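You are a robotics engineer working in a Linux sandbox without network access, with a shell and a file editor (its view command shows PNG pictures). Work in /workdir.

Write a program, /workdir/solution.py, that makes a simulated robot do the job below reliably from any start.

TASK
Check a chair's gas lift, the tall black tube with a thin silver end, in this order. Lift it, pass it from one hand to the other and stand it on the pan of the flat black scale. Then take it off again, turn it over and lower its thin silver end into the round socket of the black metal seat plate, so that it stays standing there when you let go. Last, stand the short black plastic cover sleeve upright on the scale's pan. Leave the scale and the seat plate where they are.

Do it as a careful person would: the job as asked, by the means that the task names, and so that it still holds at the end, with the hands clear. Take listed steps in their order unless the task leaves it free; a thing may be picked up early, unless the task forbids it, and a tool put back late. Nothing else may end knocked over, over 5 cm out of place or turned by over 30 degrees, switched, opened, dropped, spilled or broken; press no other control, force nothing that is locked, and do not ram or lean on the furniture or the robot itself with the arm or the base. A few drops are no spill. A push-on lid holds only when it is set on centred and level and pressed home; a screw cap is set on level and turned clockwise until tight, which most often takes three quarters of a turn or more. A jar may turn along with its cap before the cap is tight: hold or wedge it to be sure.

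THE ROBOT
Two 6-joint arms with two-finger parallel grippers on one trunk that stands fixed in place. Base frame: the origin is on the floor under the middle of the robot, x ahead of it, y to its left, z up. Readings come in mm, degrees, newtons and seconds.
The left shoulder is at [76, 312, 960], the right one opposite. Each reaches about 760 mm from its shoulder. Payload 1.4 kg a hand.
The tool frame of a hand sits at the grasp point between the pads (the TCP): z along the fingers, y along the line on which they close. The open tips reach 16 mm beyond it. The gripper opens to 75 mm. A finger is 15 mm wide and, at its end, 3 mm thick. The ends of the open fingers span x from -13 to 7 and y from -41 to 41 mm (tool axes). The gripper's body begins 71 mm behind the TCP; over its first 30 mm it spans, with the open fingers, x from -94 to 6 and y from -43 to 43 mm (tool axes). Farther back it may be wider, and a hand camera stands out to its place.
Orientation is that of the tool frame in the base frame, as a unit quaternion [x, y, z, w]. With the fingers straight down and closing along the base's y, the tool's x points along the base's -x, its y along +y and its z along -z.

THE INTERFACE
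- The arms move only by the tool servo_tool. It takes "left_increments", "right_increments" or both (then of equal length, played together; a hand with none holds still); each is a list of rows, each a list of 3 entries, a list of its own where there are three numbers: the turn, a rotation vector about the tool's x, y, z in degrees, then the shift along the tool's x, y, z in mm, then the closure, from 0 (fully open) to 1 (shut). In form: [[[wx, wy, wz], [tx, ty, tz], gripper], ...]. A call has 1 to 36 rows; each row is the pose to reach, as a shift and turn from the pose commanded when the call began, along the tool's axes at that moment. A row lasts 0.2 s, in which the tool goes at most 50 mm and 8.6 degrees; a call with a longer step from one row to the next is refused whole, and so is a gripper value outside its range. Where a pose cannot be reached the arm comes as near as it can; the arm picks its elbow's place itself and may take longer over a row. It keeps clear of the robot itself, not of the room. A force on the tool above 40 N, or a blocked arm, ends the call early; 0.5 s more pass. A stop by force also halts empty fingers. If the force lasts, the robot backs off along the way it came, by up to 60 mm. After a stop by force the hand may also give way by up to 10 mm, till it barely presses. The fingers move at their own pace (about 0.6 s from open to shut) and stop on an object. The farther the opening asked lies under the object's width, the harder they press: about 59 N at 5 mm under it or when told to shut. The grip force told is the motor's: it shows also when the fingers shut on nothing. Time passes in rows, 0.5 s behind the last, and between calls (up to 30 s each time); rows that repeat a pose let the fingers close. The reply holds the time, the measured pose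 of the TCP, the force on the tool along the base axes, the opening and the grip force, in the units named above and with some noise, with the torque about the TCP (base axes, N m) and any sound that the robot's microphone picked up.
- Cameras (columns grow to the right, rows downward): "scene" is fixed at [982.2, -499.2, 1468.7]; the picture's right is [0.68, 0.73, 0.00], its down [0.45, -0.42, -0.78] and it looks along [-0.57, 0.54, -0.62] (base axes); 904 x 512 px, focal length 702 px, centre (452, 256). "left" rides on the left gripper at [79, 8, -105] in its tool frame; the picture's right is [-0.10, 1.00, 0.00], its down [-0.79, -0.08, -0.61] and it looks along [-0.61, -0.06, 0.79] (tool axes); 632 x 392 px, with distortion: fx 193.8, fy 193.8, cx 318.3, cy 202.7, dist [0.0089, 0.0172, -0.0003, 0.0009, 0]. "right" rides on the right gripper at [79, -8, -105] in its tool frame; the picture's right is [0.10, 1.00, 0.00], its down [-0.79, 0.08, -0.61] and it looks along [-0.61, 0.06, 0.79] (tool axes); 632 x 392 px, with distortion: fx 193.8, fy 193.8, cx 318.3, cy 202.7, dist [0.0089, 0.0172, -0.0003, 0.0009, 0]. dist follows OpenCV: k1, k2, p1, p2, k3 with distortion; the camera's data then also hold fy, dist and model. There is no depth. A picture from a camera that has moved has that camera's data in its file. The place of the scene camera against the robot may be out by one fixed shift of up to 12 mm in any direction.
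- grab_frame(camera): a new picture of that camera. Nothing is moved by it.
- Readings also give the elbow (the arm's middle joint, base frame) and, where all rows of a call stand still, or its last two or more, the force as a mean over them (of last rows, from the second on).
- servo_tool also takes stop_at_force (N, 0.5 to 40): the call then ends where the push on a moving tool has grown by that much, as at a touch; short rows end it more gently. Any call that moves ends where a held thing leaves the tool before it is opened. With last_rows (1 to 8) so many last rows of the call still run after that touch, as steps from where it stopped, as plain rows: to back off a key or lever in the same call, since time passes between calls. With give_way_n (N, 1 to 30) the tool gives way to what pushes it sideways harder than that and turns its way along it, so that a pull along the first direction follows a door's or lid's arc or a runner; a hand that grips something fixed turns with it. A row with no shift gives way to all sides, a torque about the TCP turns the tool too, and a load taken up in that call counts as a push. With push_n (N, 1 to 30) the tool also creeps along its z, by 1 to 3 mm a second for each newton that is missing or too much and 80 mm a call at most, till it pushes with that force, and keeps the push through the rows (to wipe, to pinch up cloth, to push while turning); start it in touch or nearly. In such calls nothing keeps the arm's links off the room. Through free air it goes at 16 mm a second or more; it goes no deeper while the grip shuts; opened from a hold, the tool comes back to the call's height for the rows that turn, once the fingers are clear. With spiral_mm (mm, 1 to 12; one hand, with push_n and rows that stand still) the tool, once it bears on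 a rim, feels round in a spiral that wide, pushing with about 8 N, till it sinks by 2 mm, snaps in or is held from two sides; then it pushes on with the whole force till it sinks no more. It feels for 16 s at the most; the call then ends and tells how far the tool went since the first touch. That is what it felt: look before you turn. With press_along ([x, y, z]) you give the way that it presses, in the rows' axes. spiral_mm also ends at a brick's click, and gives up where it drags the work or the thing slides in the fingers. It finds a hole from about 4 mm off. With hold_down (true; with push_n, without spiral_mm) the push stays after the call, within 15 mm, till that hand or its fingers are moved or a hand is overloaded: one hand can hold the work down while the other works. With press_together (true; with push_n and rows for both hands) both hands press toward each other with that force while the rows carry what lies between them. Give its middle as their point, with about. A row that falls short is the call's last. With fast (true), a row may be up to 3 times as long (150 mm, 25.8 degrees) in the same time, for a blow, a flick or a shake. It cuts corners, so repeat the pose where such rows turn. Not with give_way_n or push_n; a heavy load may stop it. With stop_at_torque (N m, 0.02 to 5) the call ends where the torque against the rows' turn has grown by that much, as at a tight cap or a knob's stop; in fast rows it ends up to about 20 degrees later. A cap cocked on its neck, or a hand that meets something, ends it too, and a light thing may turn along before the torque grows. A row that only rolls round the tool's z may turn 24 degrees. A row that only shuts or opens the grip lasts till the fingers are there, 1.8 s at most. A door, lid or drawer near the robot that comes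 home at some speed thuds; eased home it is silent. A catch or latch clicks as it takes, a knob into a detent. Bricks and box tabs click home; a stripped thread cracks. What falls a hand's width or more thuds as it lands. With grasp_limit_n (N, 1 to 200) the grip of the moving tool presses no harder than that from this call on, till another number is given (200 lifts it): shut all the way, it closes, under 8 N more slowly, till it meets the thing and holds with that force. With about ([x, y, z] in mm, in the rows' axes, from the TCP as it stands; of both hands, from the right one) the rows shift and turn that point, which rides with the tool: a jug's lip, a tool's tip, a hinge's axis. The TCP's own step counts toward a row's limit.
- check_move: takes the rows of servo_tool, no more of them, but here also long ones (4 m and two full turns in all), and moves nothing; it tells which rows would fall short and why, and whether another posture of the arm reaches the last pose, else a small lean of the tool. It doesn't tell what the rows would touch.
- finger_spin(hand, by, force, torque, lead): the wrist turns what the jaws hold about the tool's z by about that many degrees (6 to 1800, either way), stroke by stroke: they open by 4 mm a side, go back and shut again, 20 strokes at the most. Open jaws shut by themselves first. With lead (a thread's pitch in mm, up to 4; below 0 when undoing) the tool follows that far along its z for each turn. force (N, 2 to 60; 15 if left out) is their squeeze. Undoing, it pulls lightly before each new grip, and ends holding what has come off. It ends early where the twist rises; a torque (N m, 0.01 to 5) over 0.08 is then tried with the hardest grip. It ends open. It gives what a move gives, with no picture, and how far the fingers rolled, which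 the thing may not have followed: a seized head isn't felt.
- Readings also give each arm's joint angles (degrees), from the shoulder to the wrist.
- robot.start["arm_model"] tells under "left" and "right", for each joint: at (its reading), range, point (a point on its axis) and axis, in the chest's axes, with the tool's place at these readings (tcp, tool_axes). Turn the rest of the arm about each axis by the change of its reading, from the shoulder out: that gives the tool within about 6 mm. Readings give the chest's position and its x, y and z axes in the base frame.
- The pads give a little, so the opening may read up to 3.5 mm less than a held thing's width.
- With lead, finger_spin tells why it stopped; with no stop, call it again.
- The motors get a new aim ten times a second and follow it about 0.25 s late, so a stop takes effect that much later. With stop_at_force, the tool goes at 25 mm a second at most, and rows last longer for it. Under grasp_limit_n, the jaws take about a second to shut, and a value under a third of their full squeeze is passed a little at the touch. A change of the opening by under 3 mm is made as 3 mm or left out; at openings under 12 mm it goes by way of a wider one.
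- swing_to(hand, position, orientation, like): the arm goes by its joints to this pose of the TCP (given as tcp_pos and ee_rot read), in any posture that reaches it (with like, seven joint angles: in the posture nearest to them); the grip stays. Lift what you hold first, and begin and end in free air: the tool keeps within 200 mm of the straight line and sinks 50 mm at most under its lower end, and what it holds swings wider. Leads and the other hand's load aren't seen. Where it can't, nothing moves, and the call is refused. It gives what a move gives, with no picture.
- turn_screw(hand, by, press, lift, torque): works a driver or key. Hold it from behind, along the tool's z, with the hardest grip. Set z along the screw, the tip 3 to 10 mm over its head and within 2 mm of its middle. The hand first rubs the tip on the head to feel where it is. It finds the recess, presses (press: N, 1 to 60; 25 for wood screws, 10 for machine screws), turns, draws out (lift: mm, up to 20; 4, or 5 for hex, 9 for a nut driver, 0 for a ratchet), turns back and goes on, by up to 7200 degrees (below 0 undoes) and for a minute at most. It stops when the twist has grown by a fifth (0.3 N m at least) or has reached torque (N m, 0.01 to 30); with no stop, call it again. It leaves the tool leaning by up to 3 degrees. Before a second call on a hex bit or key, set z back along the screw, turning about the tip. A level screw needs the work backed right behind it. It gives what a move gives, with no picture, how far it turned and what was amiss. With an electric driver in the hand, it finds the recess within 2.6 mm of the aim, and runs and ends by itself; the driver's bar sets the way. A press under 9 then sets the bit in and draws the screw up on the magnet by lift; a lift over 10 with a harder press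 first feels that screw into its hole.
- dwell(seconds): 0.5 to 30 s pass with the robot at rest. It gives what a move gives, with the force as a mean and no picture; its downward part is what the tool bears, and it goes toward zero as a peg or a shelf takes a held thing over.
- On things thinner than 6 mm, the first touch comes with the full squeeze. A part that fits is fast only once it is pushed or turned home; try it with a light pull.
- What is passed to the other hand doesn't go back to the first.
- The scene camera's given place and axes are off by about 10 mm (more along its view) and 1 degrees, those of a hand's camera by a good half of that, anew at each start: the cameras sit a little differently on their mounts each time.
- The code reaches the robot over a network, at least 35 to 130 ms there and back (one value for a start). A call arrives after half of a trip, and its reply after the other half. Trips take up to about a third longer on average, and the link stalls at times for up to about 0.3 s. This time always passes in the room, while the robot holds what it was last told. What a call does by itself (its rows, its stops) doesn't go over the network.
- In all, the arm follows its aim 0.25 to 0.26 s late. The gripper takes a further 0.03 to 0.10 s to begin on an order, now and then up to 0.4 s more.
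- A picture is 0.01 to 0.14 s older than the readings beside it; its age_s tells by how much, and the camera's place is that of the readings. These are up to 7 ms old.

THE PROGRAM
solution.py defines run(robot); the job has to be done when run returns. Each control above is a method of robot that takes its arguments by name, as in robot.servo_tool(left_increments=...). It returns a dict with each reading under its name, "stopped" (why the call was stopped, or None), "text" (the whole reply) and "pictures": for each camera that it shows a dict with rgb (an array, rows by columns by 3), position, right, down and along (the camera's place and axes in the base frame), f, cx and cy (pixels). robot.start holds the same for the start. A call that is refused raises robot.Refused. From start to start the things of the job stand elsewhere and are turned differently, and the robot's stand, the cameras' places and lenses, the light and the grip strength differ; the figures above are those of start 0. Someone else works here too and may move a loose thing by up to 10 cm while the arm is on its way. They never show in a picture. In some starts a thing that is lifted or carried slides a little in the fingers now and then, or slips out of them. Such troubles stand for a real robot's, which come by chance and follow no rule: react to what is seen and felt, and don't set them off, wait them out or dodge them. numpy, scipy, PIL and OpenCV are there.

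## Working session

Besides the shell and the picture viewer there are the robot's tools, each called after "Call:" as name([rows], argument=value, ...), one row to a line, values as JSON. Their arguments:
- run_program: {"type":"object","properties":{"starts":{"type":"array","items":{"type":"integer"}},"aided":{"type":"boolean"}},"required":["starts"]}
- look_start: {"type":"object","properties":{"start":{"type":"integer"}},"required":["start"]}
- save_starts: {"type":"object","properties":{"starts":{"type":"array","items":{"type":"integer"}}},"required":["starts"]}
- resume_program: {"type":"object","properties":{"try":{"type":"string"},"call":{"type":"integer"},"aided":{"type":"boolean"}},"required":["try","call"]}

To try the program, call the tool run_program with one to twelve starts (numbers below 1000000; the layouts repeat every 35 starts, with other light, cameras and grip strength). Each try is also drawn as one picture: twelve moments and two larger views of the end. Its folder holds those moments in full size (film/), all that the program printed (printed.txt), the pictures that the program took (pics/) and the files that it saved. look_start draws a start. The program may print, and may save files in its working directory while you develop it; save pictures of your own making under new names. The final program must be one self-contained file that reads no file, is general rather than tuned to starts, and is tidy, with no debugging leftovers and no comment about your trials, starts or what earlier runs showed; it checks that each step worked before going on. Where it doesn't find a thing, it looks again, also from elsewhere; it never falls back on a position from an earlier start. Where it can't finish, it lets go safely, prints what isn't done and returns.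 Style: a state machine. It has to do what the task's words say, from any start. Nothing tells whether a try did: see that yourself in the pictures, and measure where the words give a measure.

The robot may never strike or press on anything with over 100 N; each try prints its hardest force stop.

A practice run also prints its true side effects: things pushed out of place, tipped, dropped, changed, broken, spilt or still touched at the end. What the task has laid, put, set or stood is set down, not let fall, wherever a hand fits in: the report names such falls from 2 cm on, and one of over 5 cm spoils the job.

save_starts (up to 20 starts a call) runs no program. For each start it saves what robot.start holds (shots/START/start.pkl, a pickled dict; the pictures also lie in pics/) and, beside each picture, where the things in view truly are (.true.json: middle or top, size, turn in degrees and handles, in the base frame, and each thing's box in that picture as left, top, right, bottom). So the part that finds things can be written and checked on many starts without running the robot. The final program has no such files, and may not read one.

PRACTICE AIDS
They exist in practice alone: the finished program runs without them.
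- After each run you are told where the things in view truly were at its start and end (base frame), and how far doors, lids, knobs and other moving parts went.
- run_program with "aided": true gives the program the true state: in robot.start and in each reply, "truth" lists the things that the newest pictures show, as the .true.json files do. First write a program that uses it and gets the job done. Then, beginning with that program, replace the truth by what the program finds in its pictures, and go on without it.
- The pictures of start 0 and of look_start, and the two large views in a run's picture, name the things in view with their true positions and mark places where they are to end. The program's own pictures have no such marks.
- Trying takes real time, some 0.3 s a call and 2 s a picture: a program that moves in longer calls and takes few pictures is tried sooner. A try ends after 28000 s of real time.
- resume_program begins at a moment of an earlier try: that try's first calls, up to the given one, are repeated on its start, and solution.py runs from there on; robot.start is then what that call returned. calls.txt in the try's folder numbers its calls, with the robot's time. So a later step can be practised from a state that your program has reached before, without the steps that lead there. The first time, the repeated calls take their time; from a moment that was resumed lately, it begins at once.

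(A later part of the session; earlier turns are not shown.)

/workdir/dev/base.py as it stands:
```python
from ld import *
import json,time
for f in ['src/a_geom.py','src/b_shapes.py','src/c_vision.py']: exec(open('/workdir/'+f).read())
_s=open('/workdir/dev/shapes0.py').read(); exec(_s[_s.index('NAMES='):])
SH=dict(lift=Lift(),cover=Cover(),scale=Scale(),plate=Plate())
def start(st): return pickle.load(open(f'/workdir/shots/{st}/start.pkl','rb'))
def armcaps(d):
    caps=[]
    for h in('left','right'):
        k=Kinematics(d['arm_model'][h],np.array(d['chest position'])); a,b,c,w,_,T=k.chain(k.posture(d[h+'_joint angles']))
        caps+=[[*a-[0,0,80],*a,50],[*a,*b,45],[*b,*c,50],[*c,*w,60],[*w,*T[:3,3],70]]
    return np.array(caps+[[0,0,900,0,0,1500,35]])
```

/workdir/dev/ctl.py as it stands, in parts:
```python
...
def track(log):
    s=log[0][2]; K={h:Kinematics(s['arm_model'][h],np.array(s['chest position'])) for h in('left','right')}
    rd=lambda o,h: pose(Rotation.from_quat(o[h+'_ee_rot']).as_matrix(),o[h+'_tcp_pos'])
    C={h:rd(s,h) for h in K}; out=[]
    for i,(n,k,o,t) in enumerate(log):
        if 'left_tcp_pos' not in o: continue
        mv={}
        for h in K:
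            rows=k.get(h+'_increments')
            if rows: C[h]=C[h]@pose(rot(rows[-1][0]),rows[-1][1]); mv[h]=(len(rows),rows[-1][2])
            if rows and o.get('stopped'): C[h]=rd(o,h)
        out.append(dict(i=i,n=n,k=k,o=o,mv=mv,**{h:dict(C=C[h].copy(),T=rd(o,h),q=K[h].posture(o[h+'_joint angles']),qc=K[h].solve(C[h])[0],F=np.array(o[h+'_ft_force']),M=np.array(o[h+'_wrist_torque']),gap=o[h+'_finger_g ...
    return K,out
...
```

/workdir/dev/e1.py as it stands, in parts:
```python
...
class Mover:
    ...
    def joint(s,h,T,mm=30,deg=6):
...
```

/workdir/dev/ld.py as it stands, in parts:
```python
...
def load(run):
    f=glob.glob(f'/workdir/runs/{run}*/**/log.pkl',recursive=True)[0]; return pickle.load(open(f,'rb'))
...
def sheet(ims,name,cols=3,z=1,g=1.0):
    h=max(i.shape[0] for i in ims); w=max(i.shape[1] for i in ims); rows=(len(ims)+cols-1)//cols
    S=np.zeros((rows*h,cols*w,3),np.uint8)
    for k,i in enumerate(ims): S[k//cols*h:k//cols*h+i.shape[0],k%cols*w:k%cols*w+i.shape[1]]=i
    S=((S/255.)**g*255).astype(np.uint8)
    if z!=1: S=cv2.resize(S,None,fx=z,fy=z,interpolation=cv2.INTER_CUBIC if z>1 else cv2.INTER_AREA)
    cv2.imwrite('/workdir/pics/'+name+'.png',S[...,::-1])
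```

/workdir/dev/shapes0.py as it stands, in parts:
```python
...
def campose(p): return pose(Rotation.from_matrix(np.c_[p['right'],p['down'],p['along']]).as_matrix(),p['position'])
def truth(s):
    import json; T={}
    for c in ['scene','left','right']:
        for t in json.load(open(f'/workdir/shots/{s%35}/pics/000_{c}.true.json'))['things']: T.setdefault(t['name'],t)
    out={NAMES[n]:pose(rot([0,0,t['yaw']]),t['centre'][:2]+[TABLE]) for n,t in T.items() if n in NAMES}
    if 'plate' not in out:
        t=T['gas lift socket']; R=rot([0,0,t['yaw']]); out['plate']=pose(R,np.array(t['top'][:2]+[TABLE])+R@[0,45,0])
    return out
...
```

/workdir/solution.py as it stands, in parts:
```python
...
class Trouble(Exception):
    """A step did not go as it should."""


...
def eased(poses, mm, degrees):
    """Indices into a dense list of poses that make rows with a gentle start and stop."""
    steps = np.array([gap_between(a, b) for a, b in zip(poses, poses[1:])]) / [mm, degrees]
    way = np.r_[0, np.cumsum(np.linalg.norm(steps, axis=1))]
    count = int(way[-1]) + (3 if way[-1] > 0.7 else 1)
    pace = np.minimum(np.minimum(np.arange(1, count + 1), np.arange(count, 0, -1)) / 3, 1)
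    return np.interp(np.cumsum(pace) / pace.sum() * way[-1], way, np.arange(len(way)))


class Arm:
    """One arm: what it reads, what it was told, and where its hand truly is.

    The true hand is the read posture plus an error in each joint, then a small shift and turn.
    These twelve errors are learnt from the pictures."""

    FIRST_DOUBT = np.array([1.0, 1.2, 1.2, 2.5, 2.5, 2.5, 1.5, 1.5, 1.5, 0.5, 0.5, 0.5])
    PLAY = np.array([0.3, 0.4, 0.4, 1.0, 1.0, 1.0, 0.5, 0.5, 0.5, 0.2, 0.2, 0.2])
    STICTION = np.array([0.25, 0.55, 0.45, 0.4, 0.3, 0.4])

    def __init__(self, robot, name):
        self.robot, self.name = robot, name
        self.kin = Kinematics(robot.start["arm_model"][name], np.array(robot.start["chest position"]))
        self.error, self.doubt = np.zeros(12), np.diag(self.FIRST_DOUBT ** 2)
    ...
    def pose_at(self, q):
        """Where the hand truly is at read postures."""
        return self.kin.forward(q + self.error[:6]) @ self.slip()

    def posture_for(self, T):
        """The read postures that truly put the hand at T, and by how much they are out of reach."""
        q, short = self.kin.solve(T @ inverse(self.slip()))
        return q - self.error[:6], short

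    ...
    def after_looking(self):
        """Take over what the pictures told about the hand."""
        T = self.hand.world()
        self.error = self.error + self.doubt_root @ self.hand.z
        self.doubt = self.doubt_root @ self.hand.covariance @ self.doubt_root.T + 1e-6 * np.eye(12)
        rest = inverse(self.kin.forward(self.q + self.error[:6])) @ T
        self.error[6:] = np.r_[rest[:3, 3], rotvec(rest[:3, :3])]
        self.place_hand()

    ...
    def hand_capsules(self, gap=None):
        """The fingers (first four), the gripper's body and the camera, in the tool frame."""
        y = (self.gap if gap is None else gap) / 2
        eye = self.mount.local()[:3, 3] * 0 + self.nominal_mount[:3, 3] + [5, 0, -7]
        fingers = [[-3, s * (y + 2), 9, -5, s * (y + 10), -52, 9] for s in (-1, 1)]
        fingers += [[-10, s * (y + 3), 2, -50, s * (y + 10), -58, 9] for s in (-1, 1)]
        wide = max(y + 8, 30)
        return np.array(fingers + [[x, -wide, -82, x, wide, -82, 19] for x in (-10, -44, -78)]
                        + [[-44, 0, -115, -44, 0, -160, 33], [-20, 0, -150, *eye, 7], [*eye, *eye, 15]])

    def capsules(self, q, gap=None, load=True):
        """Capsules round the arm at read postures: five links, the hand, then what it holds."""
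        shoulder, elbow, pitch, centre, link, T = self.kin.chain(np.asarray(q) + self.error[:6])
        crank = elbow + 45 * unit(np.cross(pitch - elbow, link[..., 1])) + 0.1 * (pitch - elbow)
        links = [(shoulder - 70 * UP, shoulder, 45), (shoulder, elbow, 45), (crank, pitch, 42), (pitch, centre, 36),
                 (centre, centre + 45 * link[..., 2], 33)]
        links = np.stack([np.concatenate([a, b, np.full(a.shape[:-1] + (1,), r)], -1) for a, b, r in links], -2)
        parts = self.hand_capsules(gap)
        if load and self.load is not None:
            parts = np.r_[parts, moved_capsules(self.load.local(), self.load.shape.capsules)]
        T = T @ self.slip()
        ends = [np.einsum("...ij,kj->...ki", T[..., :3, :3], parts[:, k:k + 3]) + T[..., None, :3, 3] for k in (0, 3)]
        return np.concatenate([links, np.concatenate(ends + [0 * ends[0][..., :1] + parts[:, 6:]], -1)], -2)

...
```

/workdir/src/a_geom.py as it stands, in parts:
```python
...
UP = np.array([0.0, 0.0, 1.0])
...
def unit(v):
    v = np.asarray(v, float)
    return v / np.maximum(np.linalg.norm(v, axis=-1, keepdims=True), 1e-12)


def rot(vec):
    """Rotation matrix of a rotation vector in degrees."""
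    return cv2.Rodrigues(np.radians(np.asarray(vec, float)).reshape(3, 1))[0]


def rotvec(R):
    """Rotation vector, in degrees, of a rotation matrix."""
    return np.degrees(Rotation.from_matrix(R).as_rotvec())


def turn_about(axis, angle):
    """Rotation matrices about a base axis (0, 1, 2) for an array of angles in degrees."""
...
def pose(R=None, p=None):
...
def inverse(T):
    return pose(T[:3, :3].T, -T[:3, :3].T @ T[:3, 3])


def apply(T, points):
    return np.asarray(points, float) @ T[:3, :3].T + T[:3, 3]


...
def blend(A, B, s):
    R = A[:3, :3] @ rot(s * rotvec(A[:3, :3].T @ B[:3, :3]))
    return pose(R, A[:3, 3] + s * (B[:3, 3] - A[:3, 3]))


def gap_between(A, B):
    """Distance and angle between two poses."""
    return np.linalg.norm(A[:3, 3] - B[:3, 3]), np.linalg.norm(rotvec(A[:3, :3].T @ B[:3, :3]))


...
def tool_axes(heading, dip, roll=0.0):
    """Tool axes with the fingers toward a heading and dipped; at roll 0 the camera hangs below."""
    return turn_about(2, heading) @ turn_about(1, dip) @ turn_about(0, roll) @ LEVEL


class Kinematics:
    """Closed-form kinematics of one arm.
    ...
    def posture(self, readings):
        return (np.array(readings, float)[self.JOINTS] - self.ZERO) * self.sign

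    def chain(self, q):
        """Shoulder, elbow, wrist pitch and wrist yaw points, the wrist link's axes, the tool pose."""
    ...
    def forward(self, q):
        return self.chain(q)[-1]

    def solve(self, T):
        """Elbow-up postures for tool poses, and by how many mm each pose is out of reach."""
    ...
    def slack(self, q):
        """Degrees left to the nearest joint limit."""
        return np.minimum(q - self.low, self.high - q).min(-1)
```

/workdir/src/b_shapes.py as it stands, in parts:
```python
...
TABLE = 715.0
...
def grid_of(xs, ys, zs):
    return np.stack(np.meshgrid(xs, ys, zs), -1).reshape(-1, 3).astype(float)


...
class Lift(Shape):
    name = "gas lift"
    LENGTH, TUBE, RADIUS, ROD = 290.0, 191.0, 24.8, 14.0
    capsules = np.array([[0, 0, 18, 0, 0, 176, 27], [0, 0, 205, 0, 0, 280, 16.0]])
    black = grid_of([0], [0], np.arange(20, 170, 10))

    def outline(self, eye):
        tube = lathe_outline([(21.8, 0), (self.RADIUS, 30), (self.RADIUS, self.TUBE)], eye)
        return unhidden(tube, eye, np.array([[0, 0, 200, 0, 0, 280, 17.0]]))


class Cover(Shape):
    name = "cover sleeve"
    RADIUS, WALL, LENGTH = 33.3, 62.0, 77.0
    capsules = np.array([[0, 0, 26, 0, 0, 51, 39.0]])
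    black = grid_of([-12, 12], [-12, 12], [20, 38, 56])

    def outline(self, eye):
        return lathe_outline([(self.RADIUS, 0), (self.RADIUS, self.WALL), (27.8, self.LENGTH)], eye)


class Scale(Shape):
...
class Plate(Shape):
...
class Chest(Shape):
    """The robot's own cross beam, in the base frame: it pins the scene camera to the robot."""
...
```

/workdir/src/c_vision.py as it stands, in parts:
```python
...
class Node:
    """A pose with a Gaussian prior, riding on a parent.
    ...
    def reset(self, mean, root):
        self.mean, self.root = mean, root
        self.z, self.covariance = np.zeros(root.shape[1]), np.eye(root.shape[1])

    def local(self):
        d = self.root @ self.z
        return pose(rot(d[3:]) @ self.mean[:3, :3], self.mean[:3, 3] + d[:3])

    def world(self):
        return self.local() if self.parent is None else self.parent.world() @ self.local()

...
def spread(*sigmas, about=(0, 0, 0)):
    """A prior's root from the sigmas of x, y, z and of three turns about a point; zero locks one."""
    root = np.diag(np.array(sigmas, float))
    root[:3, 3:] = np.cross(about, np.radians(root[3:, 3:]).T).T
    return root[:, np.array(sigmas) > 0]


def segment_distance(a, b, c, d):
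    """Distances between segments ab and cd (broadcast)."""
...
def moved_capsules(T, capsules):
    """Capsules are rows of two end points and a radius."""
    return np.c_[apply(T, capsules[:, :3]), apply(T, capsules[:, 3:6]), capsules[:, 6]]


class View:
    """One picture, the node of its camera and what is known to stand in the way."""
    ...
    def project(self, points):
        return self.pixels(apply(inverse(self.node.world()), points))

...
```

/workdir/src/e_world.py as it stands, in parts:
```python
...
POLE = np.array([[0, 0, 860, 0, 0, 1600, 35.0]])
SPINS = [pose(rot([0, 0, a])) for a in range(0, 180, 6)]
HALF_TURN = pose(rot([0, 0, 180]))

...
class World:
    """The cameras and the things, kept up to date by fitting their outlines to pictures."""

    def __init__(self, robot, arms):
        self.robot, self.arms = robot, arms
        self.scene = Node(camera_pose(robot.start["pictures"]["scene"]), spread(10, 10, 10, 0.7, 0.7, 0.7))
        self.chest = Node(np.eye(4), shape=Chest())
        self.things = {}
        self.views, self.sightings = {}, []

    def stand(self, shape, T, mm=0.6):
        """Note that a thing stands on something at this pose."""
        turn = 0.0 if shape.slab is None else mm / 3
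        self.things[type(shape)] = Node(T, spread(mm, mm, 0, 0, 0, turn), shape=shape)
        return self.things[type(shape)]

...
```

View /workdir/pics/a.png

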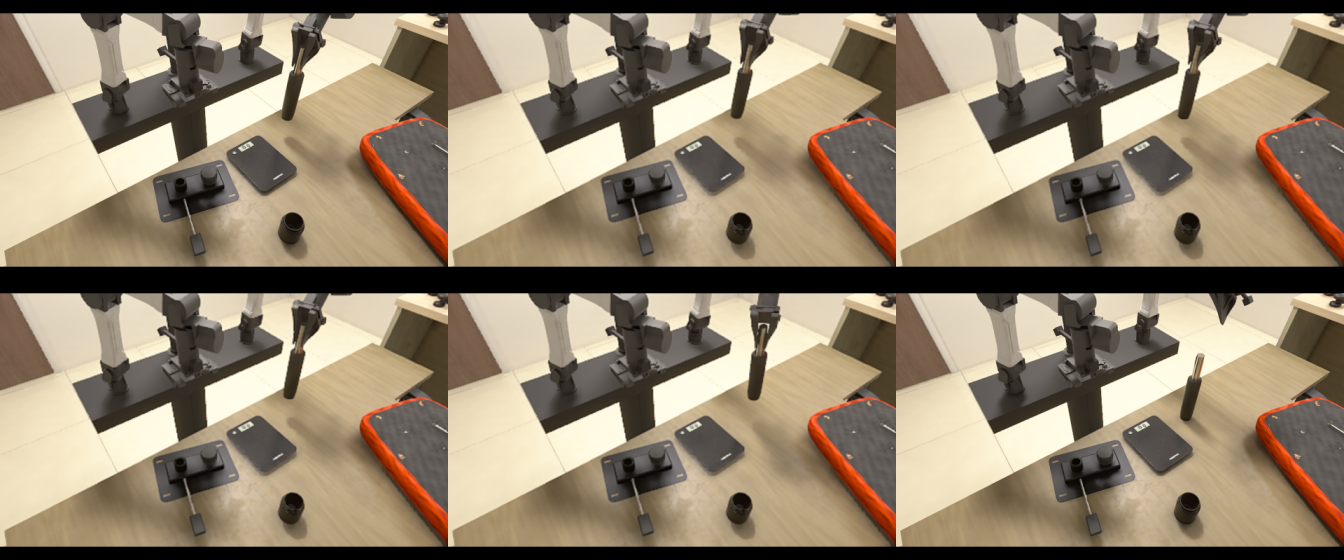

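```bash
cd /workdir; cp -r src src_old; cat > src/d_arm.py <<'EOF'


# ---------------------------------------------------------------- the arms

class Trouble(Exception):
    """A step did not go as it should."""


def camera_pose(picture):
    axes = np.column_stack([picture["right"], picture["down"], picture["along"]])
    return pose(Rotation.from_matrix(axes).as_matrix(), picture["position"])


def between(a, b, step=2.5):
    return np.linspace(a, b, int(np.abs(b - a).max() / step) + 2)


def eased(poses, mm, degrees):
    """Indices into a dense list of poses that make rows with a gentle start and stop."""
    steps = np.array([gap_between(a, b) for a, b in zip(poses, poses[1:])]) / [mm, degrees]
    way = np.r_[0, np.cumsum(np.linalg.norm(steps, axis=1))]
    count = int(way[-1]) + 3
    pace = np.minimum(np.minimum(np.arange(1, count + 1), np.arange(count, 0, -1)) / 3, 1)
    return np.interp(np.cumsum(pace) / pace.sum() * way[-1], way, np.arange(len(way)))


def play(commands, **options):
    """Send equally long lists of commanded postures, one for each arm that is to move."""
    arms = list(commands)
    for first in range(0, len(commands[arms[0]]), 36):
        chunks = {arm: np.clip(commands[arm][first:first + 36], arm.kin.low + 0.3, arm.kin.high - 0.3) for arm in arms}
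        rows = {arm.name + "_increments": arm.rows(chunks[arm]) for arm in arms}
        reply = arms[0].robot.servo_tool(**rows, **options)
        for arm in arms:
            arm.aim = chunks[arm][-1]
        for arm in (arms[0], arms[0].other):
            arm.read(reply)
        if reply["stopped"]:
            for arm in arms:
                arm.aim = arm.q
            raise Trouble(reply["stopped"])


class Arm:
    """One arm: what it reads, what it was told, and where its hand truly is.

    The true hand is the read posture plus an error in each joint, then a small shift and turn;
    these twelve errors are learnt from the pictures. The joints are springs with friction, so a
    command has to lead its posture; each joint's law for that is learnt from the moves."""

    FIRST_DOUBT = np.array([1.0, 1.2, 1.2, 2.5, 2.5, 2.5, 1.5, 1.5, 1.5, 0.5, 0.5, 0.5])
    PLAY = np.array([0.3, 0.4, 0.4, 1.0, 1.0, 1.0, 0.5, 0.5, 0.5, 0.2, 0.2, 0.2])
    STIFFNESS = np.array([80.0, 80, 80, 10, 10, 10])
    FRICTION = np.array([0.22, 0.6, 0.45, 0.4, 0.4, 0.3])
    SHAKE = np.array([0.7, -1.9, 1.4, -1.3, 1.3, 1.2])

    def __init__(self, robot, name):
        self.robot, self.name, self.other = robot, name, None
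        self.kin = Kinematics(robot.start["arm_model"][name], np.array(robot.start["chest position"]))
        self.error, self.doubt = np.zeros(12), np.diag(self.FIRST_DOUBT ** 2)
        self.law = np.c_[np.ones(6), self.FRICTION, np.zeros(6)]
        self.law_doubt = np.tile(np.diag([0.1, 0.12, 0.2]) ** 2, (6, 1, 1))
        self.closure, self.load, self.bearing = 0.0, None, 0.0
        self.hand = Node(np.eye(4))
        self.read(robot.start)
        self.aim, self.seen_at = self.q, self.q
        self.nominal_mount = inverse(self.hand.world()) @ camera_pose(robot.start["pictures"][name])
        self.mount = Node(self.nominal_mount, spread(4.5, 4.5, 5.5, 0.35, 0.35, 0.35), self.hand)

    def read(self, reply):
        self.gap = reply[self.name + "_finger_gap"]
        q = self.kin.posture(reply[self.name + "_joint angles"])
        J = self.twists(q)[:3]
        self.q = q + J.T @ np.linalg.solve(J @ J.T + 4 * np.eye(3), reply[self.name + "_tcp_pos"] - self.kin.forward(q)[:3, 3])
        self.place_hand()

    # -- where the hand truly is

    def twists(self, q, point=(0, 0, 0)):
        """The shift of a point of the tool, and the tool's turn, for one degree of each joint."""
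        shoulder, elbow, pitch, centre, link, T = self.kin.chain(q)
        axes = np.stack([0 * elbow + UP] + [link[..., 1]] * 3 + [link[..., 2], T[..., :3, 2]], -2)
        pivots = np.stack([0 * elbow + self.kin.foot, shoulder, elbow, pitch, centre, centre], -2)
        at = T[..., :3, 3] + T[..., :3, :3] @ np.asarray(point, float)
        return np.swapaxes(np.concatenate([np.radians(np.cross(axes, at[..., None, :] - pivots)), axes], -1), -1, -2)

    def slip(self):
        return pose(rot(self.error[9:]), self.error[6:9])

    def pose_at(self, q):
        """Where the hand truly is at read postures."""
        return self.kin.forward(q + self.error[:6]) @ self.slip()

    def posture_for(self, T):
        """The read postures that truly put the hand at T, and by how much they are out of reach."""
        q, short = self.kin.solve(T @ inverse(self.slip()))
        return q - self.error[:6], short

    def place_hand(self):
        T = self.pose_at(self.q)
        ways = np.c_[self.twists(self.q + self.error[:6]), np.kron(np.eye(2), T[:3, :3])]
        self.doubt_root = np.linalg.cholesky(self.doubt)
        self.hand.reset(T, ways @ self.doubt_root)

    def loosen(self, share):
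        self.doubt = self.doubt + np.diag((share * self.PLAY) ** 2)

    def before_looking(self):
        moved = np.abs(self.q - self.seen_at).max()
        self.loosen(min(0.05 + 0.2 * min(moved, 1) + moved / 40, 1.3))
        self.seen_at = self.q
        self.place_hand()

    def after_looking(self):
        """Take over what the pictures told about the hand."""
        T = self.hand.world()
        self.error = self.error + self.doubt_root @ self.hand.z
        self.doubt = self.doubt_root @ self.hand.covariance @ self.doubt_root.T + 1e-6 * np.eye(12)
        rest = inverse(self.kin.forward(self.q + self.error[:6])) @ T
        self.error[6:] = np.r_[rest[:3, 3], rotvec(rest[:3, :3])]
        self.place_hand()

    # -- bulk

    def hand_capsules(self, gap=None):
        """The fingers (first four), the gripper's body and the camera, in the tool frame."""
        y = (self.gap if gap is None else gap) / 2
        eye = self.nominal_mount[:3, 3] + [5, 0, -7]
        fingers = [[1, s * (y + 2), 10, 1, s * (y + 10), -52, 6] for s in (-1, 1)]
        fingers += [[-6, s * (y + 2), 9, -52, s * (y + 10), -58, 7] for s in (-1, 1)]
        wide = max(y + 8, 30)
        return np.array(fingers + [[x, -wide, -88, x, wide, -88, 18] for x in (-10, -44, -78)]
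                        + [[-44, 0, -115, -44, 0, -160, 33], [-20, 0, -150, *eye, 7], [*eye, *eye, 15]])

    def capsules(self, q, gap=None, load=None):
        """Capsules round the arm at read postures: five links, the hand, then a load (shape, grip)."""
        shoulder, elbow, pitch, centre, link, T = self.kin.chain(np.asarray(q) + self.error[:6])
        crank = elbow + 45 * unit(np.cross(pitch - elbow, link[..., 1])) + 0.1 * (pitch - elbow)
        links = [(shoulder - 70 * UP, shoulder, 45), (shoulder, elbow, 45), (crank, pitch, 42), (pitch, centre, 36),
                 (centre, centre + 45 * link[..., 2], 33)]
        links = np.stack([np.concatenate([a, b, np.full(a.shape[:-1] + (1,), r)], -1) for a, b, r in links], -2)
        parts = self.hand_capsules(gap)
        if load is not None:
            parts = np.r_[parts, moved_capsules(load[1], load[0].capsules)]
        T = T @ self.slip()
        ends = [np.einsum("...ij,kj->...ki", T[..., :3, :3], parts[:, k:k + 3]) + T[..., None, :3, 3] for k in (0, 3)]
        return np.concatenate([links, np.concatenate(ends + [0 * ends[0][..., :1] + parts[:, 6:]], -1)], -2)

    def carried(self):
        return None if self.load is None else (self.load.shape, self.load.local())

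    # -- moving

    def sag(self, q, load):
        """The degrees by which each joint's command has to lead to bear a load (shape, grip)."""
        if load is None:
            return np.zeros(np.shape(q))
        rise = self.twists(q + self.error[:6], apply(load[1], load[0].BALANCE * UP))[..., 2, :]
        return np.degrees(np.degrees(rise) / 1000 * load[0].WEIGHT / self.STIFFNESS)

    def terms(self, q, bearing, way):
        sag = self.sag(q, self.carried()) * np.asarray(bearing)[..., None]
        return np.stack([sag, 0 * sag + way, 0 * sag + 1], -1)

    def command(self, q, bearing=None, way=0.0):
        """The commands that hold postures, with a share of the load, when reached going one way."""
        return q + (self.terms(q, self.bearing if bearing is None else bearing, way) * self.law).sum(-1)

    def learn(self, way, noise, moved):
        """Bring the joints' laws into line with where a move through free air came to rest."""
        self.law_doubt[:, 2, 2] += (0.05 + min(moved / 60, 0.35)) ** 2
        h = self.terms(self.q, self.bearing, way)
        miss = np.clip(self.aim - self.command(self.q, way=way), -1.5, 1.5)
        spread_h = np.einsum("jab,jb->ja", self.law_doubt, h)
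        gain = spread_h / ((h * spread_h).sum(1) + noise ** 2)[:, None]
        self.law = self.law + gain * miss[:, None]
        self.law_doubt = self.law_doubt - gain[:, :, None] * spread_h[:, None, :]

    def rows(self, commands):
        steps = inverse(self.kin.forward(self.aim)) @ self.kin.forward(commands)
        return [[rotvec(step[:3, :3]).tolist(), step[:3, 3].tolist(), self.closure] for step in steps]

    def follow(self, path, mm=28.0, degrees=5.5, free=True):
        """Go through read postures; free says that nothing is touched at the end."""
        corners = np.r_[[self.q], path]
        dense = np.concatenate([[self.q]] + [between(a, b, 1.0)[1:] for a, b in zip(corners, corners[1:])])
        way = np.clip((dense - dense[np.maximum(np.arange(len(dense)) - 3, 0)]) / 0.4, -1, 1)
        fade = np.maximum(1 - np.arange(len(dense)) / min(len(dense) - 1, 6), 0)[:, None]
        commands = self.command(dense, way=way) + fade * (self.aim - self.command(self.q))
        at = eased(self.kin.forward(commands), mm, degrees)
        play({self: np.column_stack([np.interp(at, np.arange(len(dense)), column) for column in commands.T])})
        if free:
            self.learn(way[-1], 0.55 - 0.35 * np.abs(way[-1]), np.abs(dense[-1] - dense[0]).max())

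    def line(self, T, mm=16.0, free=True):
        """Bring the hand straight to a pose."""
        here = self.hand.world()
        path = self.posture_for(np.array([blend(here, T, s) for s in np.linspace(0, 1, 9)[1:]]))[0]
        if np.abs(np.diff(np.r_[[self.q], path], axis=0)).max() > 15 or self.kin.slack(path).min() < -3:
            raise Trouble(f"the {self.name} arm can't go straight on")
        self.follow(path, mm, mm / 5, free)

    def shake_to(self, q, strength=1.0, count=12):
        """Go to a nearby posture with a dying tremor, which keeps the joints from sticking."""
        s = np.arange(count + 1)[:, None]
        middle = self.aim + (self.command(q) - self.aim) * np.minimum((s + 1) / (0.6 * count), 1)
        play({self: middle + strength * self.SHAKE * (-1) ** s * (1 - 0.75 * s / count) * (s < count)})

    def settle(self, T, mm=1.0, point=(0, 0, 0), tries=3, strength=1.0):
        """Bring a point of the tool to within some mm of where a nearby pose puts it."""
        for _ in range(tries):
            if np.linalg.norm(apply(self.hand.world(), point) - apply(T, point)) < mm:
                break
            self.shake_to(self.posture_for(T)[0], strength)
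            self.learn(0.0, 0.08, 0.0)

    def shift_load(self, bearing, count=6):
        """Commands that take up or give off the load's weight without moving the hand."""
        self.bearing = bearing
        self.loosen(0.8)
        return np.linspace(self.aim, self.command(self.q), count + 1)[1:]

    def grip(self, closure, **options):
        self.closure = closure
        play({self: np.array([self.aim] * 4)}, **options)
EOF
python3 - <<'EOF'
s=open('/workdir/src/b_shapes.py').read()
s=s.replace("""    LENGTH, TUBE, RADIUS, ROD = 290.0, 191.0, 24.8, 14.0
    capsules = np.array([[0, 0, 18, 0, 0, 176, 27], [0, 0, 205, 0, 0, 280, 16.0]])""","""    LENGTH, TUBE, RADIUS, ROD = 290.0, 191.0, 24.8, 14.0
    WEIGHT, BALANCE = 9.3, 118.0
    capsules = np.array([[0, 0, 18, 0, 0, 176, 26], [0, 0, 205, 0, 0, 280, 15.0]])""")
s=s.replace("""    RADIUS, WALL, LENGTH = 33.3, 62.0, 77.0
""","""    RADIUS, WALL, LENGTH = 33.3, 62.0, 77.0
    WEIGHT, BALANCE = 0.6, 35.0
""")
open('/workdir/src/b_shapes.py','w').write(s)
EOF
cat > src/f_plan.py <<'EOF'


# ---------------------------------------------------------------- choosing postures and ways

FINGERS, LOAD = slice(4, 8), slice(14, None)


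def box_distance(capsules, T, low, high):
    """Distances from capsules to a box given in the frame T."""
    a, b = apply(inverse(T), capsules[..., :3]), apply(inverse(T), capsules[..., 3:6])
    points = a[..., None, :] + np.linspace(0, 1, 6)[:, None] * (b - a)[..., None, :]
    outside = np.maximum(low - points, points - high)
    distance = np.linalg.norm(np.maximum(outside, 0), axis=-1) + np.minimum(outside.max(-1), 0)
    return distance.min(-1) - capsules[..., 6]


def capsule_distance(moving, fixed):
    """Distances from each moving capsule to the nearest fixed one."""
    m = moving[..., None, :]
    if len(fixed) == 0:
        return np.full(moving.shape[:-1], np.inf)
    return (segment_distance(m[..., :3], m[..., 3:6], fixed[:, :3], fixed[:, 3:6]) - m[..., 6] - fixed[:, 6]).min(-1)


def rooms(world, arm, q, load=None, gap=None, skip=None, other_q=None):
    """For each capsule of an arm at postures: the room to what is flat, and to everything else."""
    own = arm.capsules(q, gap, load)
    moving = own[..., 1:, :]
    fixed = [POLE, arm.other.capsules(arm.other.q if other_q is None else other_q) + [0, 0, 0, 0, 0, 0, 6]]
    below = np.minimum(moving[..., 2], moving[..., 5]) - moving[..., 6] - TABLE
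    for body in world.things.values():
        if body is not arm.load and body is not skip:
            fixed.append(moved_capsules(body.world(), body.shape.capsules))
            if body.shape.slab is not None:
                below = np.minimum(below, box_distance(moving, body.world(), -body.shape.slab, body.shape.slab))
    room = capsule_distance(moving, np.concatenate(fixed))
    room[..., 1:] = np.minimum(room[..., 1:], box_distance(moving[..., 1:, :], np.eye(4), Chest.LOW, Chest.HIGH))
    ahead, behind = own[..., 13:, None, :], own[..., None, :3, :]
    fold = segment_distance(ahead[..., :3], ahead[..., 3:6], behind[..., :3], behind[..., 3:6]) - ahead[..., 6] - behind[..., 6]
    room[..., 12:] = np.minimum(room[..., 12:], fold.min(-1))
    return below, room


def clearance(world, arm, q, **situation):
    """The least room round an arm and its load at postures."""
    return np.minimum(*rooms(world, arm, q, arm.carried(), **situation)).min(-1)


def find_way(world, arm, goal, margin=28.0):
    """Postures that lead to the goal with room to spare; less of it is asked near both ends."""
    start = arm.q
    ends = np.array([start, goal])
    end_room = clearance(world, arm, ends)

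    def clear(a, b):
        q = between(a, b)
        away = np.abs(q[:, None] - ends).max(-1)
        need = np.minimum((end_room - 3 + 0.8 * away).min(1), margin)
        return (clearance(world, arm, q) >= need).all()

    if clear(start, goal):
        return [goal]
    random = np.random.default_rng(1)
    trees = [[[start]], [[goal]]]
    for turn in range(1200):
        grown, facing = trees[turn % 2], trees[1 - turn % 2]
        aim = start + random.uniform() * (goal - start) + random.normal(size=6) * min(8 + turn / 12, 50)
        aim = np.clip(aim, arm.kin.low + 8, arm.kin.high - 8)
        branch = min(grown, key=lambda b: np.abs(b[-1] - aim).sum())
        aim = branch[-1] + (aim - branch[-1]) * min(1, random.uniform(8, 30) / np.abs(aim - branch[-1]).max())
        if ease_of(arm, aim, arm.carried()) < 2 or not clear(branch[-1], aim):
            continue
        grown.append(branch + [aim])
        other = min(facing, key=lambda b: np.abs(b[-1] - aim).sum())
        if clear(aim, other[-1]):
            way = grown[-1] + other[::-1] if turn % 2 == 0 else other + grown[-1][::-1]
            short = [0]
            while short[-1] < len(way) - 1:
                short.append(next(k for k in range(len(way) - 1, short[-1], -1) if k == short[-1] + 1 or clear(way[short[-1]], way[k])))
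            return [way[k] for k in short[1:]]
    raise Trouble(f"the {arm.name} arm finds no clear way")


def grip_of(height, dip, depth=0.0, flipped=False):
    """The pose in the tool frame of an upright round thing, taken at this height with dipped fingers.

    flipped gives the grip that has dipped fingers when the thing is upside down."""
    R = (HEAD_DOWN[:3, :3] if flipped else np.eye(3)) @ tool_axes(0.0, dip)
    return inverse(pose(R, height * UP + depth * R[:, 2]))


def spun(place, spins):
    """A round thing's place, turned about its own axis."""
    S = np.tile(np.eye(4), np.shape(spins) + (1, 1))
    S[..., :3, :3] = turn_about(2, spins)
    return place @ S


def raised(T, mm):
    T = np.array(T)
    T[..., 2, 3] += mm
    return T


def backed(T, mm):
    return T @ pose(None, [0, 0, -mm])


def ease_of(arm, q, load=None):
    """The degrees left to a joint limit, a straight elbow or a wrist that lines up two joints."""
    def left(q):
        return np.minimum(arm.kin.slack(q), np.minimum(78 - np.abs(q[..., 4]), (q[..., 2] + 84 - arm.kin.crank) / 2))
    return left(q) if load is None else np.minimum(left(q), left(q + arm.sag(q, load)))


def ease(arm, T, load=None):
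    """Postures for tool poses, and how easy they are; below zero they are out of reach."""
    q, short = arm.posture_for(T)
    return q, ease_of(arm, q, load) - np.maximum(short, 0)
EOF
cat >> src/b_shapes.py <<'EOF'
EOF
python3 - <<'EOF'
s=open('/workdir/src/e_world.py').read()
s=s.replace('HALF_TURN = pose(rot([0, 0, 180]))','HALF_TURN, HEAD_DOWN, ON_ITS_SIDE = (pose(rot(turn)) for turn in ([0, 0, 180], [180, 0, 0], [0, 90, 0]))')
open('/workdir/src/e_world.py','w').write(s)
EOF
cat > dev/mock.py <<'EOF'
from base import *
for f in ['src/d_arm.py','src/e_world.py','src/f_plan.py']: exec(open('/workdir/'+f).read())
class FakeRobot:
    def __init__(s,st): s.start=start(st)
def mock(st):
    r=FakeRobot(st); L,R=Arm(r,'left'),Arm(r,'right'); L.other,R.other=R,L; W=World(r,{'left':L,'right':R}); T=truth(st)
    for k in T: W.stand(SH[k],T[k])
    L.q=np.array([20,0,0,85,0,0.]); R.q=np.array([-20,0,0,85,0,0.])
    return W,L,R
EOF
cat > dev/feas2.py <<'EOF'
from mock import *
spins=np.arange(-180,180,3.)
for st in range(35):
    W,L,R=mock(st); sock=apply(W.things[Plate].world(),Plate.SOCKET+[0,0,31]); place=pose(None,sock+290*UP)@HEAD_DOWN; out=[]
    for s,d in((118,12),(118,20),(95,25),(80,30),(65,40)):
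        g=grip_of(s,d,0,True); T=spun(place,spins)@inverse(g); e=np.minimum(*[ease(R,raised(T,u),(Lift(),g))[1] for u in(0,70)]); q=ease(R,T)[0]
        b,r=rooms(W,R,q,None,75,W.things[Lift]); c=np.minimum(b,r).min(-1); i=np.minimum(e,c/2).argmax(); out.append(f'{e[i]:4.0f}/{c[i]:3.0f} wy{q[i,4]:4.0f}')
    pan=pose(None,apply(W.things[Scale].world(),Scale.PAN))
    for s,d in((135,12),(135,20)):
        g=grip_of(s,d,0); T=spun(pan,spins)@inverse(g); e=np.minimum(*[ease(R,raised(T,u),(Lift(),g))[1] for u in(0,70)]); e=np.minimum(e,ease(R,backed(T,60))[1]); i=e.argmax(); out.append(f'pan {e[i]:4.0f} wy{ease(R,T)[0][i,4]:4.0f}')
    print(st,int(np.hypot(*(sock-R.kin.foot)[:2])),' | '.join(out))
EOF
cd dev; python3 feas2.py
```

```text
0 344   17/ 44 wy  58 |   23/ 46 wy -49 |   25/ 48 wy -49 |   27/ 49 wy -47 |   26/ 52 wy -47 | pan   29 wy  43 | pan   41 wy -31
1 452   22/ 44 wy -23 |   23/ 46 wy  51 |   25/ 48 wy -49 |   26/ 49 wy -48 |   26/ 51 wy -43 | pan   25 wy -46 | pan   38 wy  33
2 419   22/ 44 wy  30 |   26/ 46 wy  49 |   26/ 48 wy  49 |   27/ 49 wy  47 |   27/ 52 wy  45 | pan   26 wy  45 | pan   39 wy -33
3 346   18/ 44 wy -58 |   24/ 46 wy  49 |   25/ 48 wy  49 |   27/ 49 wy  47 |   26/ 52 wy  47 | pan   28 wy -43 | pan   40 wy  30
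4 399   23/ 44 wy  36 |   23/ 46 wy -51 |   24/ 48 wy  50 |   25/ 49 wy -49 |   26/ 52 wy  46 | pan   27 wy  43 | pan   41 wy  33
5 412   23/ 44 wy  33 |   25/ 46 wy -50 |   25/ 48 wy -49 |   26/ 49 wy -48 |   27/ 52 wy -46 | pan   24 wy -45 | pan   38 wy  34
6 371   22/ 44 wy  53 |   25/ 46 wy -50 |   25/ 48 wy -50 |   26/ 49 wy -48 |   27/ 52 wy  46 | pan   30 wy -42 | pan   42 wy -29
7 461   22/ 44 wy  21 |   23/ 46 wy  51 |   25/ 48 wy -49 |   25/ 49 wy  49 |   26/ 50 wy -41 | pan   20 wy -50 | pan   31 wy  40
8 516   25/ 44 wy  -2 |   26/ 46 wy  49 |   26/ 48 wy  48 |   27/ 49 wy  47 |   24/ 47 wy  28 | pan   24 wy  46 | pan   37 wy -33
9 376   23/ 44 wy  52 |   24/ 46 wy  51 |   24/ 48 wy  50 |   25/ 49 wy  49 |   27/ 52 wy  46 | pan   32 wy -40 | pan   42 wy -24
10 380   24/ 43 wy  52 |   24/ 46 wy  51 |   24/ 48 wy  50 |   25/ 49 wy  48 |   27/ 52 wy  46 | pan   31 wy  41 | pan   42 wy -28
11 358   20/ 44 wy  54 |   23/ 46 wy -51 |   26/ 48 wy  48 |   25/ 49 wy -49 |   27/ 52 wy  46 | pan   30 wy -42 | pan   42 wy -29
12 468   23/ 44 wy -19 |   25/ 46 wy  50 |   24/ 48 wy  50 |   25/ 49 wy  48 |   26/ 50 wy  40 | pan   36 wy -36 | pan   36 wy  -1
13 479   22/ 44 wy  12 |   24/ 46 wy  50 |   24/ 48 wy  50 |   25/ 49 wy  49 |   25/ 49 wy  38 | pan   34 wy -38 | pan   40 wy   1
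14 415   22/ 44 wy -30 |   26/ 46 wy -49 |   26/ 48 wy -49 |   27/ 49 wy -47 |   27/ 52 wy -45 | pan   21 wy  49 | pan   32 wy -40
15 715   16/ 44 wy  -1 |    6/ 44 wy  -1 |  -20/ 44 wy  -1 |  -45/ 44 wy  -1 |  -91/ 44 wy  -1 | pan   30 wy -42 | pan   42 wy  31
16 422   22/ 44 wy  30 |   23/ 46 wy -51 |   25/ 48 wy  49 |   25/ 49 wy -49 |   27/ 52 wy  46 | pan   30 wy -42 | pan   43 wy  30
17 327   15/ 44 wy -59 |   21/ 47 wy -53 |   25/ 48 wy -49 |   25/ 49 wy  49 |   26/ 52 wy -47 | pan   28 wy  43 | pan   40 wy -31
18 397   22/ 44 wy  36 |   24/ 46 wy  50 |   24/ 48 wy  50 |   25/ 49 wy  48 |   27/ 52 wy  46 | pan   22 wy -46 | pan   34 wy  38
19 518   25/ 44 wy   1 |   24/ 46 wy  51 |   24/ 48 wy  50 |   25/ 49 wy  49 |   23/ 47 wy  27 | pan   24 wy -46 | pan   37 wy -35
20 493   23/ 44 wy   0 |   23/ 46 wy  51 |   24/ 48 wy -50 |   25/ 49 wy -49 |   25/ 48 wy  35 | pan   30 wy -42 | pan   42 wy -29
21 436   22/ 44 wy  28 |   24/ 46 wy  50 |   24/ 48 wy  50 |   25/ 49 wy  48 |   27/ 52 wy  45 | pan   21 wy -49 | pan   30 wy  41
22 441   23/ 44 wy -29 |   23/ 46 wy  51 |   27/ 47 wy  48 |   25/ 49 wy  49 |   26/ 52 wy -45 | pan   22 wy  45 | pan   35 wy  35
23 536   27/ 45 wy  -1 |   24/ 46 wy -50 |   24/ 48 wy -50 |   24/ 49 wy  45 |   23/ 45 wy -17 | pan   27 wy  43 | pan   41 wy  33
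24 459   22/ 44 wy  20 |   24/ 46 wy  51 |   24/ 48 wy  50 |   25/ 49 wy  49 |   26/ 51 wy  42 | pan   25 wy -45 | pan   38 wy  34
25 326   15/ 44 wy  59 |   21/ 47 wy  54 |   24/ 48 wy -50 |   25/ 49 wy -48 |   28/ 52 wy -46 | pan   30 wy -42 | pan   43 wy  30
26 329   16/ 44 wy -59 |   21/ 47 wy -53 |   24/ 48 wy  50 |   25/ 49 wy  48 |   26/ 52 wy -47 | pan   25 wy -45 | pan   38 wy  34
27 406   22/ 44 wy  32 |   24/ 46 wy -51 |   24/ 48 wy  50 |   25/ 49 wy -49 |   26/ 52 wy  46 | pan   25 wy -46 | pan   38 wy  33
28 389   25/ 43 wy  51 |   25/ 46 wy  50 |   25/ 48 wy  50 |   26/ 49 wy  48 |   28/ 52 wy  46 | pan   22 wy  46 | pan   34 wy -38
29 370   22/ 44 wy -53 |   23/ 46 wy -51 |   24/ 48 wy  50 |   25/ 49 wy -49 |   27/ 52 wy -46 | pan   24 wy -47 | pan   36 wy -36
30 479   22/ 44 wy  12 |   24/ 46 wy  51 |   26/ 48 wy -48 |   25/ 49 wy  49 |   25/ 49 wy  38 | pan   27 wy -42 | pan   41 wy -32
31 414   22/ 44 wy  31 |   24/ 46 wy -51 |   25/ 48 wy  50 |   25/ 49 wy -49 |   26/ 52 wy  46 | pan   24 wy  45 | pan   38 wy -34
32 355   19/ 44 wy -55 |   23/ 46 wy  51 |   25/ 48 wy -49 |   25/ 49 wy  49 |   26/ 52 wy -47 | pan   23 wy  47 | pan   34 wy  37
33 363   21/ 44 wy -55 |   25/ 46 wy  50 |   25/ 48 wy  49 |   26/ 49 wy  48 |   28/ 52 wy  46 | pan   29 wy  43 | pan   41 wy -30
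34 484   22/ 44 wy  -8 |   24/ 46 wy -51 |   24/ 48 wy -50 |   25/ 49 wy -49 |   25/ 49 wy  37 | pan   30 wy  42 | pan   42 wy -31
```

```bash
cd /workdir/dev; cat > feas3.py <<'EOF'
from mock import *
import sys
g1,g2=grip_of(128,18,-2),grip_of(112,18,-2,True); lift=Lift(); ims=[]
for st in range(35):
    W,L,R=mock(st); del W.things[Lift]; S=W.things[Scale].world(); t0=time.time(); out=[]
    d=start(st); p=d['pictures']['scene']; v=View(p,Node(campose(p)))
    ys,xs=np.meshgrid(np.arange(500,-800,-4.),np.arange(900,100,-4.)); im=cv2.remap(v.rgb,v.project(np.stack([xs,ys,0*xs+715],-1)).astype(np.float32),None,cv2.INTER_LINEAR); px=lambda p:(int((500-p[1])/4),int((900-p[0])/4))
    for on in(0,1):
        G=grid_of(np.arange(200,700,15),np.arange(-760,300,15),[TABLE+18*on+24.8]); loc=apply(inverse(S),G)
        G=G[(np.abs(loc[:,0])<50)&(np.abs(loc[:,1]-10)<60)] if on else G[(loc[:,1]>-60)&(loc[:,0]<600)]
        Y=spun(np.eye(4),np.arange(0,360,7.5))@ON_ITS_SIDE@pose(None,[0,0,-120]); Pl=np.tile(Y,(len(G),1,1,1)); Pl[...,:3,3]+=G[:,None]; Pl=Pl.reshape(-1,4,4)
        caps=np.concatenate([np.einsum('nij,kj->nki',Pl[:,:3,:3],lift.capsules[:,k:k+3])+Pl[:,None,:3,3] for k in(0,3)]+[np.tile(lift.capsules[:,6:],(len(Pl),1,1))],-1)
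        room=np.full(len(Pl),99.)
        for b in W.things.values():
            if len(b.shape.capsules): room=np.minimum(room,capsule_distance(caps,moved_capsules(b.world(),b.shape.capsules)).min(-1))
            if b.shape.slab is not None and not(on and b is W.things[Scale]): room=np.minimum(room,box_distance(caps,b.world(),-b.shape.slab,b.shape.slab+[0,0,12]).min(-1))
        if not on:
            for s in(40,180): room=np.minimum(room,apply(inverse(S),Pl[:,:3,3]+s*Pl[:,:3,2])[:,1]+110-10)
        Pl,room=Pl[room>8],room[room>8]; sc=np.minimum(room/2,15); info=[]
        for g in(g1,g2):
            leans=np.array([0,-8,8,-16,16]); T=spun(Pl[:,None],leans[None])@inverse(g); q,e=ease(R,T,(lift,g)); e=np.minimum(e,ease(R,raised(T,60),(lift,g))[1]); e=np.minimum(e,15-np.abs(leans)/2)
            ok=(e>2)&(sc[:,None]>2); b,r=rooms(W,R,q[ok],None,68); b[:,FINGERS]+=16; e[ok]=np.minimum(e[ok],np.minimum(b,r).min(-1)/2); sc=np.minimum(sc,e.max(1)); info.append((q,e))
        if len(sc)==0: out.append('none'); continue
        i=sc.argmax(); out.append(f'{sc[i]:5.1f} n {np.sum(sc>5):4d} '+' '.join(f'l{leans[e[i].argmax()]:3d} roll{q[i,e[i].argmax(),5]:4.0f}' for q,e in info))
        if sc[i]>0: cv2.line(im,px(Pl[i,:3,3]),px(apply(Pl[i],[0,0,190])),((0,255,0),(255,0,255))[on],5);cv2.line(im,px(Pl[i,:3,3]),px(apply(Pl[i],[0,0,290])),((0,255,0),(255,0,255))[on],2)
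    print(st,' | '.join(out),round(time.time()-t0,1),flush=True); cv2.putText(im,str(st),(3,14),0,.5,(255,255,0),1); ims.append(im)
sheet(ims,'a',cols=6,g=.8,z=.8)
EOF
python3 feas3.py
```

```text
0  10.2 n  425 l -8 roll -69 l  0 roll  86 |  12.6 n  440 l  0 roll  73 l  0 roll -81 1.5
1  10.2 n  216 l  8 roll  82 l  8 roll -73 |  12.6 n  650 l  0 roll -84 l  0 roll  71 1.4
2  12.6 n 1194 l  0 roll -83 l  0 roll  71 |  11.0 n  177 l  0 roll  78 l  0 roll -78 1.9
3  12.6 n  779 l  0 roll  79 l  0 roll -70 |  12.6 n  466 l  0 roll -81 l  0 roll  74 1.7
4  12.6 n  693 l  0 roll  71 l  0 roll -84 |  12.6 n  587 l  0 roll  77 l  0 roll -78 1.5
5  12.6 n 1785 l  0 roll -65 l  0 roll  89 |  11.0 n   62 l  0 roll -66 l  0 roll  87 2.3
6   7.5 n   73 l  8 roll  80 l  8 roll -76 |  12.6 n  252 l  0 roll -76 l  0 roll  79 0.9
7  12.6 n  366 l  0 roll  78 l  0 roll -77 |  12.6 n  866 l  0 roll -95 l  0 roll  58 2.0
8  12.6 n  352 l  0 roll  80 l  0 roll -75 |  12.6 n  110 l  0 roll -66 l  0 roll  86 1.2
9  11.5 n  244 l  0 roll  69 l  0 roll -86 |  12.6 n  246 l  0 roll -78 l  0 roll  78 1.0
10  12.6 n  624 l  0 roll  79 l  0 roll -76 |  10.2 n  270 l  0 roll -83 l -8 roll  73 1.2
11  12.6 n  774 l  0 roll -88 l  0 roll  66 |  10.2 n  226 l  8 roll  71 l  0 roll -84 1.4
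12  10.2 n   95 l  8 roll  70 l  0 roll -85 |   7.0 n   32 l 16 roll  65 l  8 roll -91 0.5
13  12.6 n  445 l  0 roll  77 l  0 roll -78 |   7.0 n   10 l-16 roll -84 l-16 roll  72 0.9
14  12.6 n 1332 l  0 roll  81 l  0 roll -74 |  12.6 n  123 l  0 roll -78 l  0 roll  78 2.3
15  10.8 n  147 l  0 roll -80 l  0 roll  75 |  12.6 n  412 l  0 roll  76 l  0 roll -79 1.1
16  12.6 n  595 l  0 roll  89 l  0 roll -65 |  12.2 n  286 l  0 roll -81 l  0 roll  74 1.1
17  10.2 n  494 l  0 roll  94 l  8 roll -61 |  12.6 n  511 l  0 roll -71 l  0 roll  83 1.5
18  11.8 n  387 l  0 roll  78 l  0 roll -77 |  12.6 n  885 l  0 roll -94 l  0 roll  60 1.8
19  10.2 n  117 l  8 roll  82 l  8 roll -73 |  12.6 n  424 l  0 roll -89 l  0 roll  64 1.3
20  12.6 n  612 l  0 roll -88 l  0 roll  66 |  10.2 n  261 l  0 roll -89 l -8 roll  65 1.2
21  12.6 n 1245 l  0 roll  59 l  0 roll -95 |  12.6 n  938 l  0 roll  47 l  0 roll-104 2.6
22  12.6 n  634 l  0 roll  84 l  0 roll -69 |  12.6 n  890 l  0 roll  57 l  0 roll -97 1.8
23  12.6 n  248 l  0 roll  80 l  0 roll -75 |  12.6 n  351 l  0 roll -73 l  0 roll  82 1.0
24  12.6 n  235 l  0 roll  83 l  0 roll -71 |  12.6 n  744 l  0 roll -83 l  0 roll  69 1.2
25  12.6 n  913 l  0 roll -80 l  0 roll  73 |  12.6 n  318 l  0 roll -81 l  0 roll  74 1.6
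26  12.6 n 1225 l  0 roll  84 l  0 roll -70 |  12.6 n  689 l  0 roll  67 l  0 roll -88 2.2
27  12.6 n 1135 l  0 roll  75 l  0 roll -79 |  12.6 n  193 l  0 roll -80 l  0 roll  75 1.9
28  12.6 n 1578 l  0 roll  89 l  0 roll -65 |  12.6 n  953 l  0 roll -86 l  0 roll  66 2.6
29  12.6 n  932 l  0 roll -79 l  0 roll  76 |  12.6 n  731 l  0 roll -79 l  0 roll  76 2.0
30  12.6 n 1144 l  0 roll  65 l  0 roll -89 |  12.6 n  468 l  0 roll -87 l  0 roll  67 1.9
31  12.6 n  904 l  0 roll  82 l  0 roll -72 |  12.6 n  310 l  0 roll -61 l  0 roll  93 1.6
32  11.4 n  341 l  0 roll  77 l  0 roll -78 |  12.6 n  899 l  0 roll -89 l  0 roll  66 1.8
33  12.6 n  535 l  0 roll  73 l  0 roll -81 |  12.6 n  542 l  0 roll  67 l  0 roll -88 1.4
34  12.6 n   77 l  0 roll  78 l  0 roll -77 |  12.6 n  384 l  0 roll -74 l  0 roll  81 0.9
```

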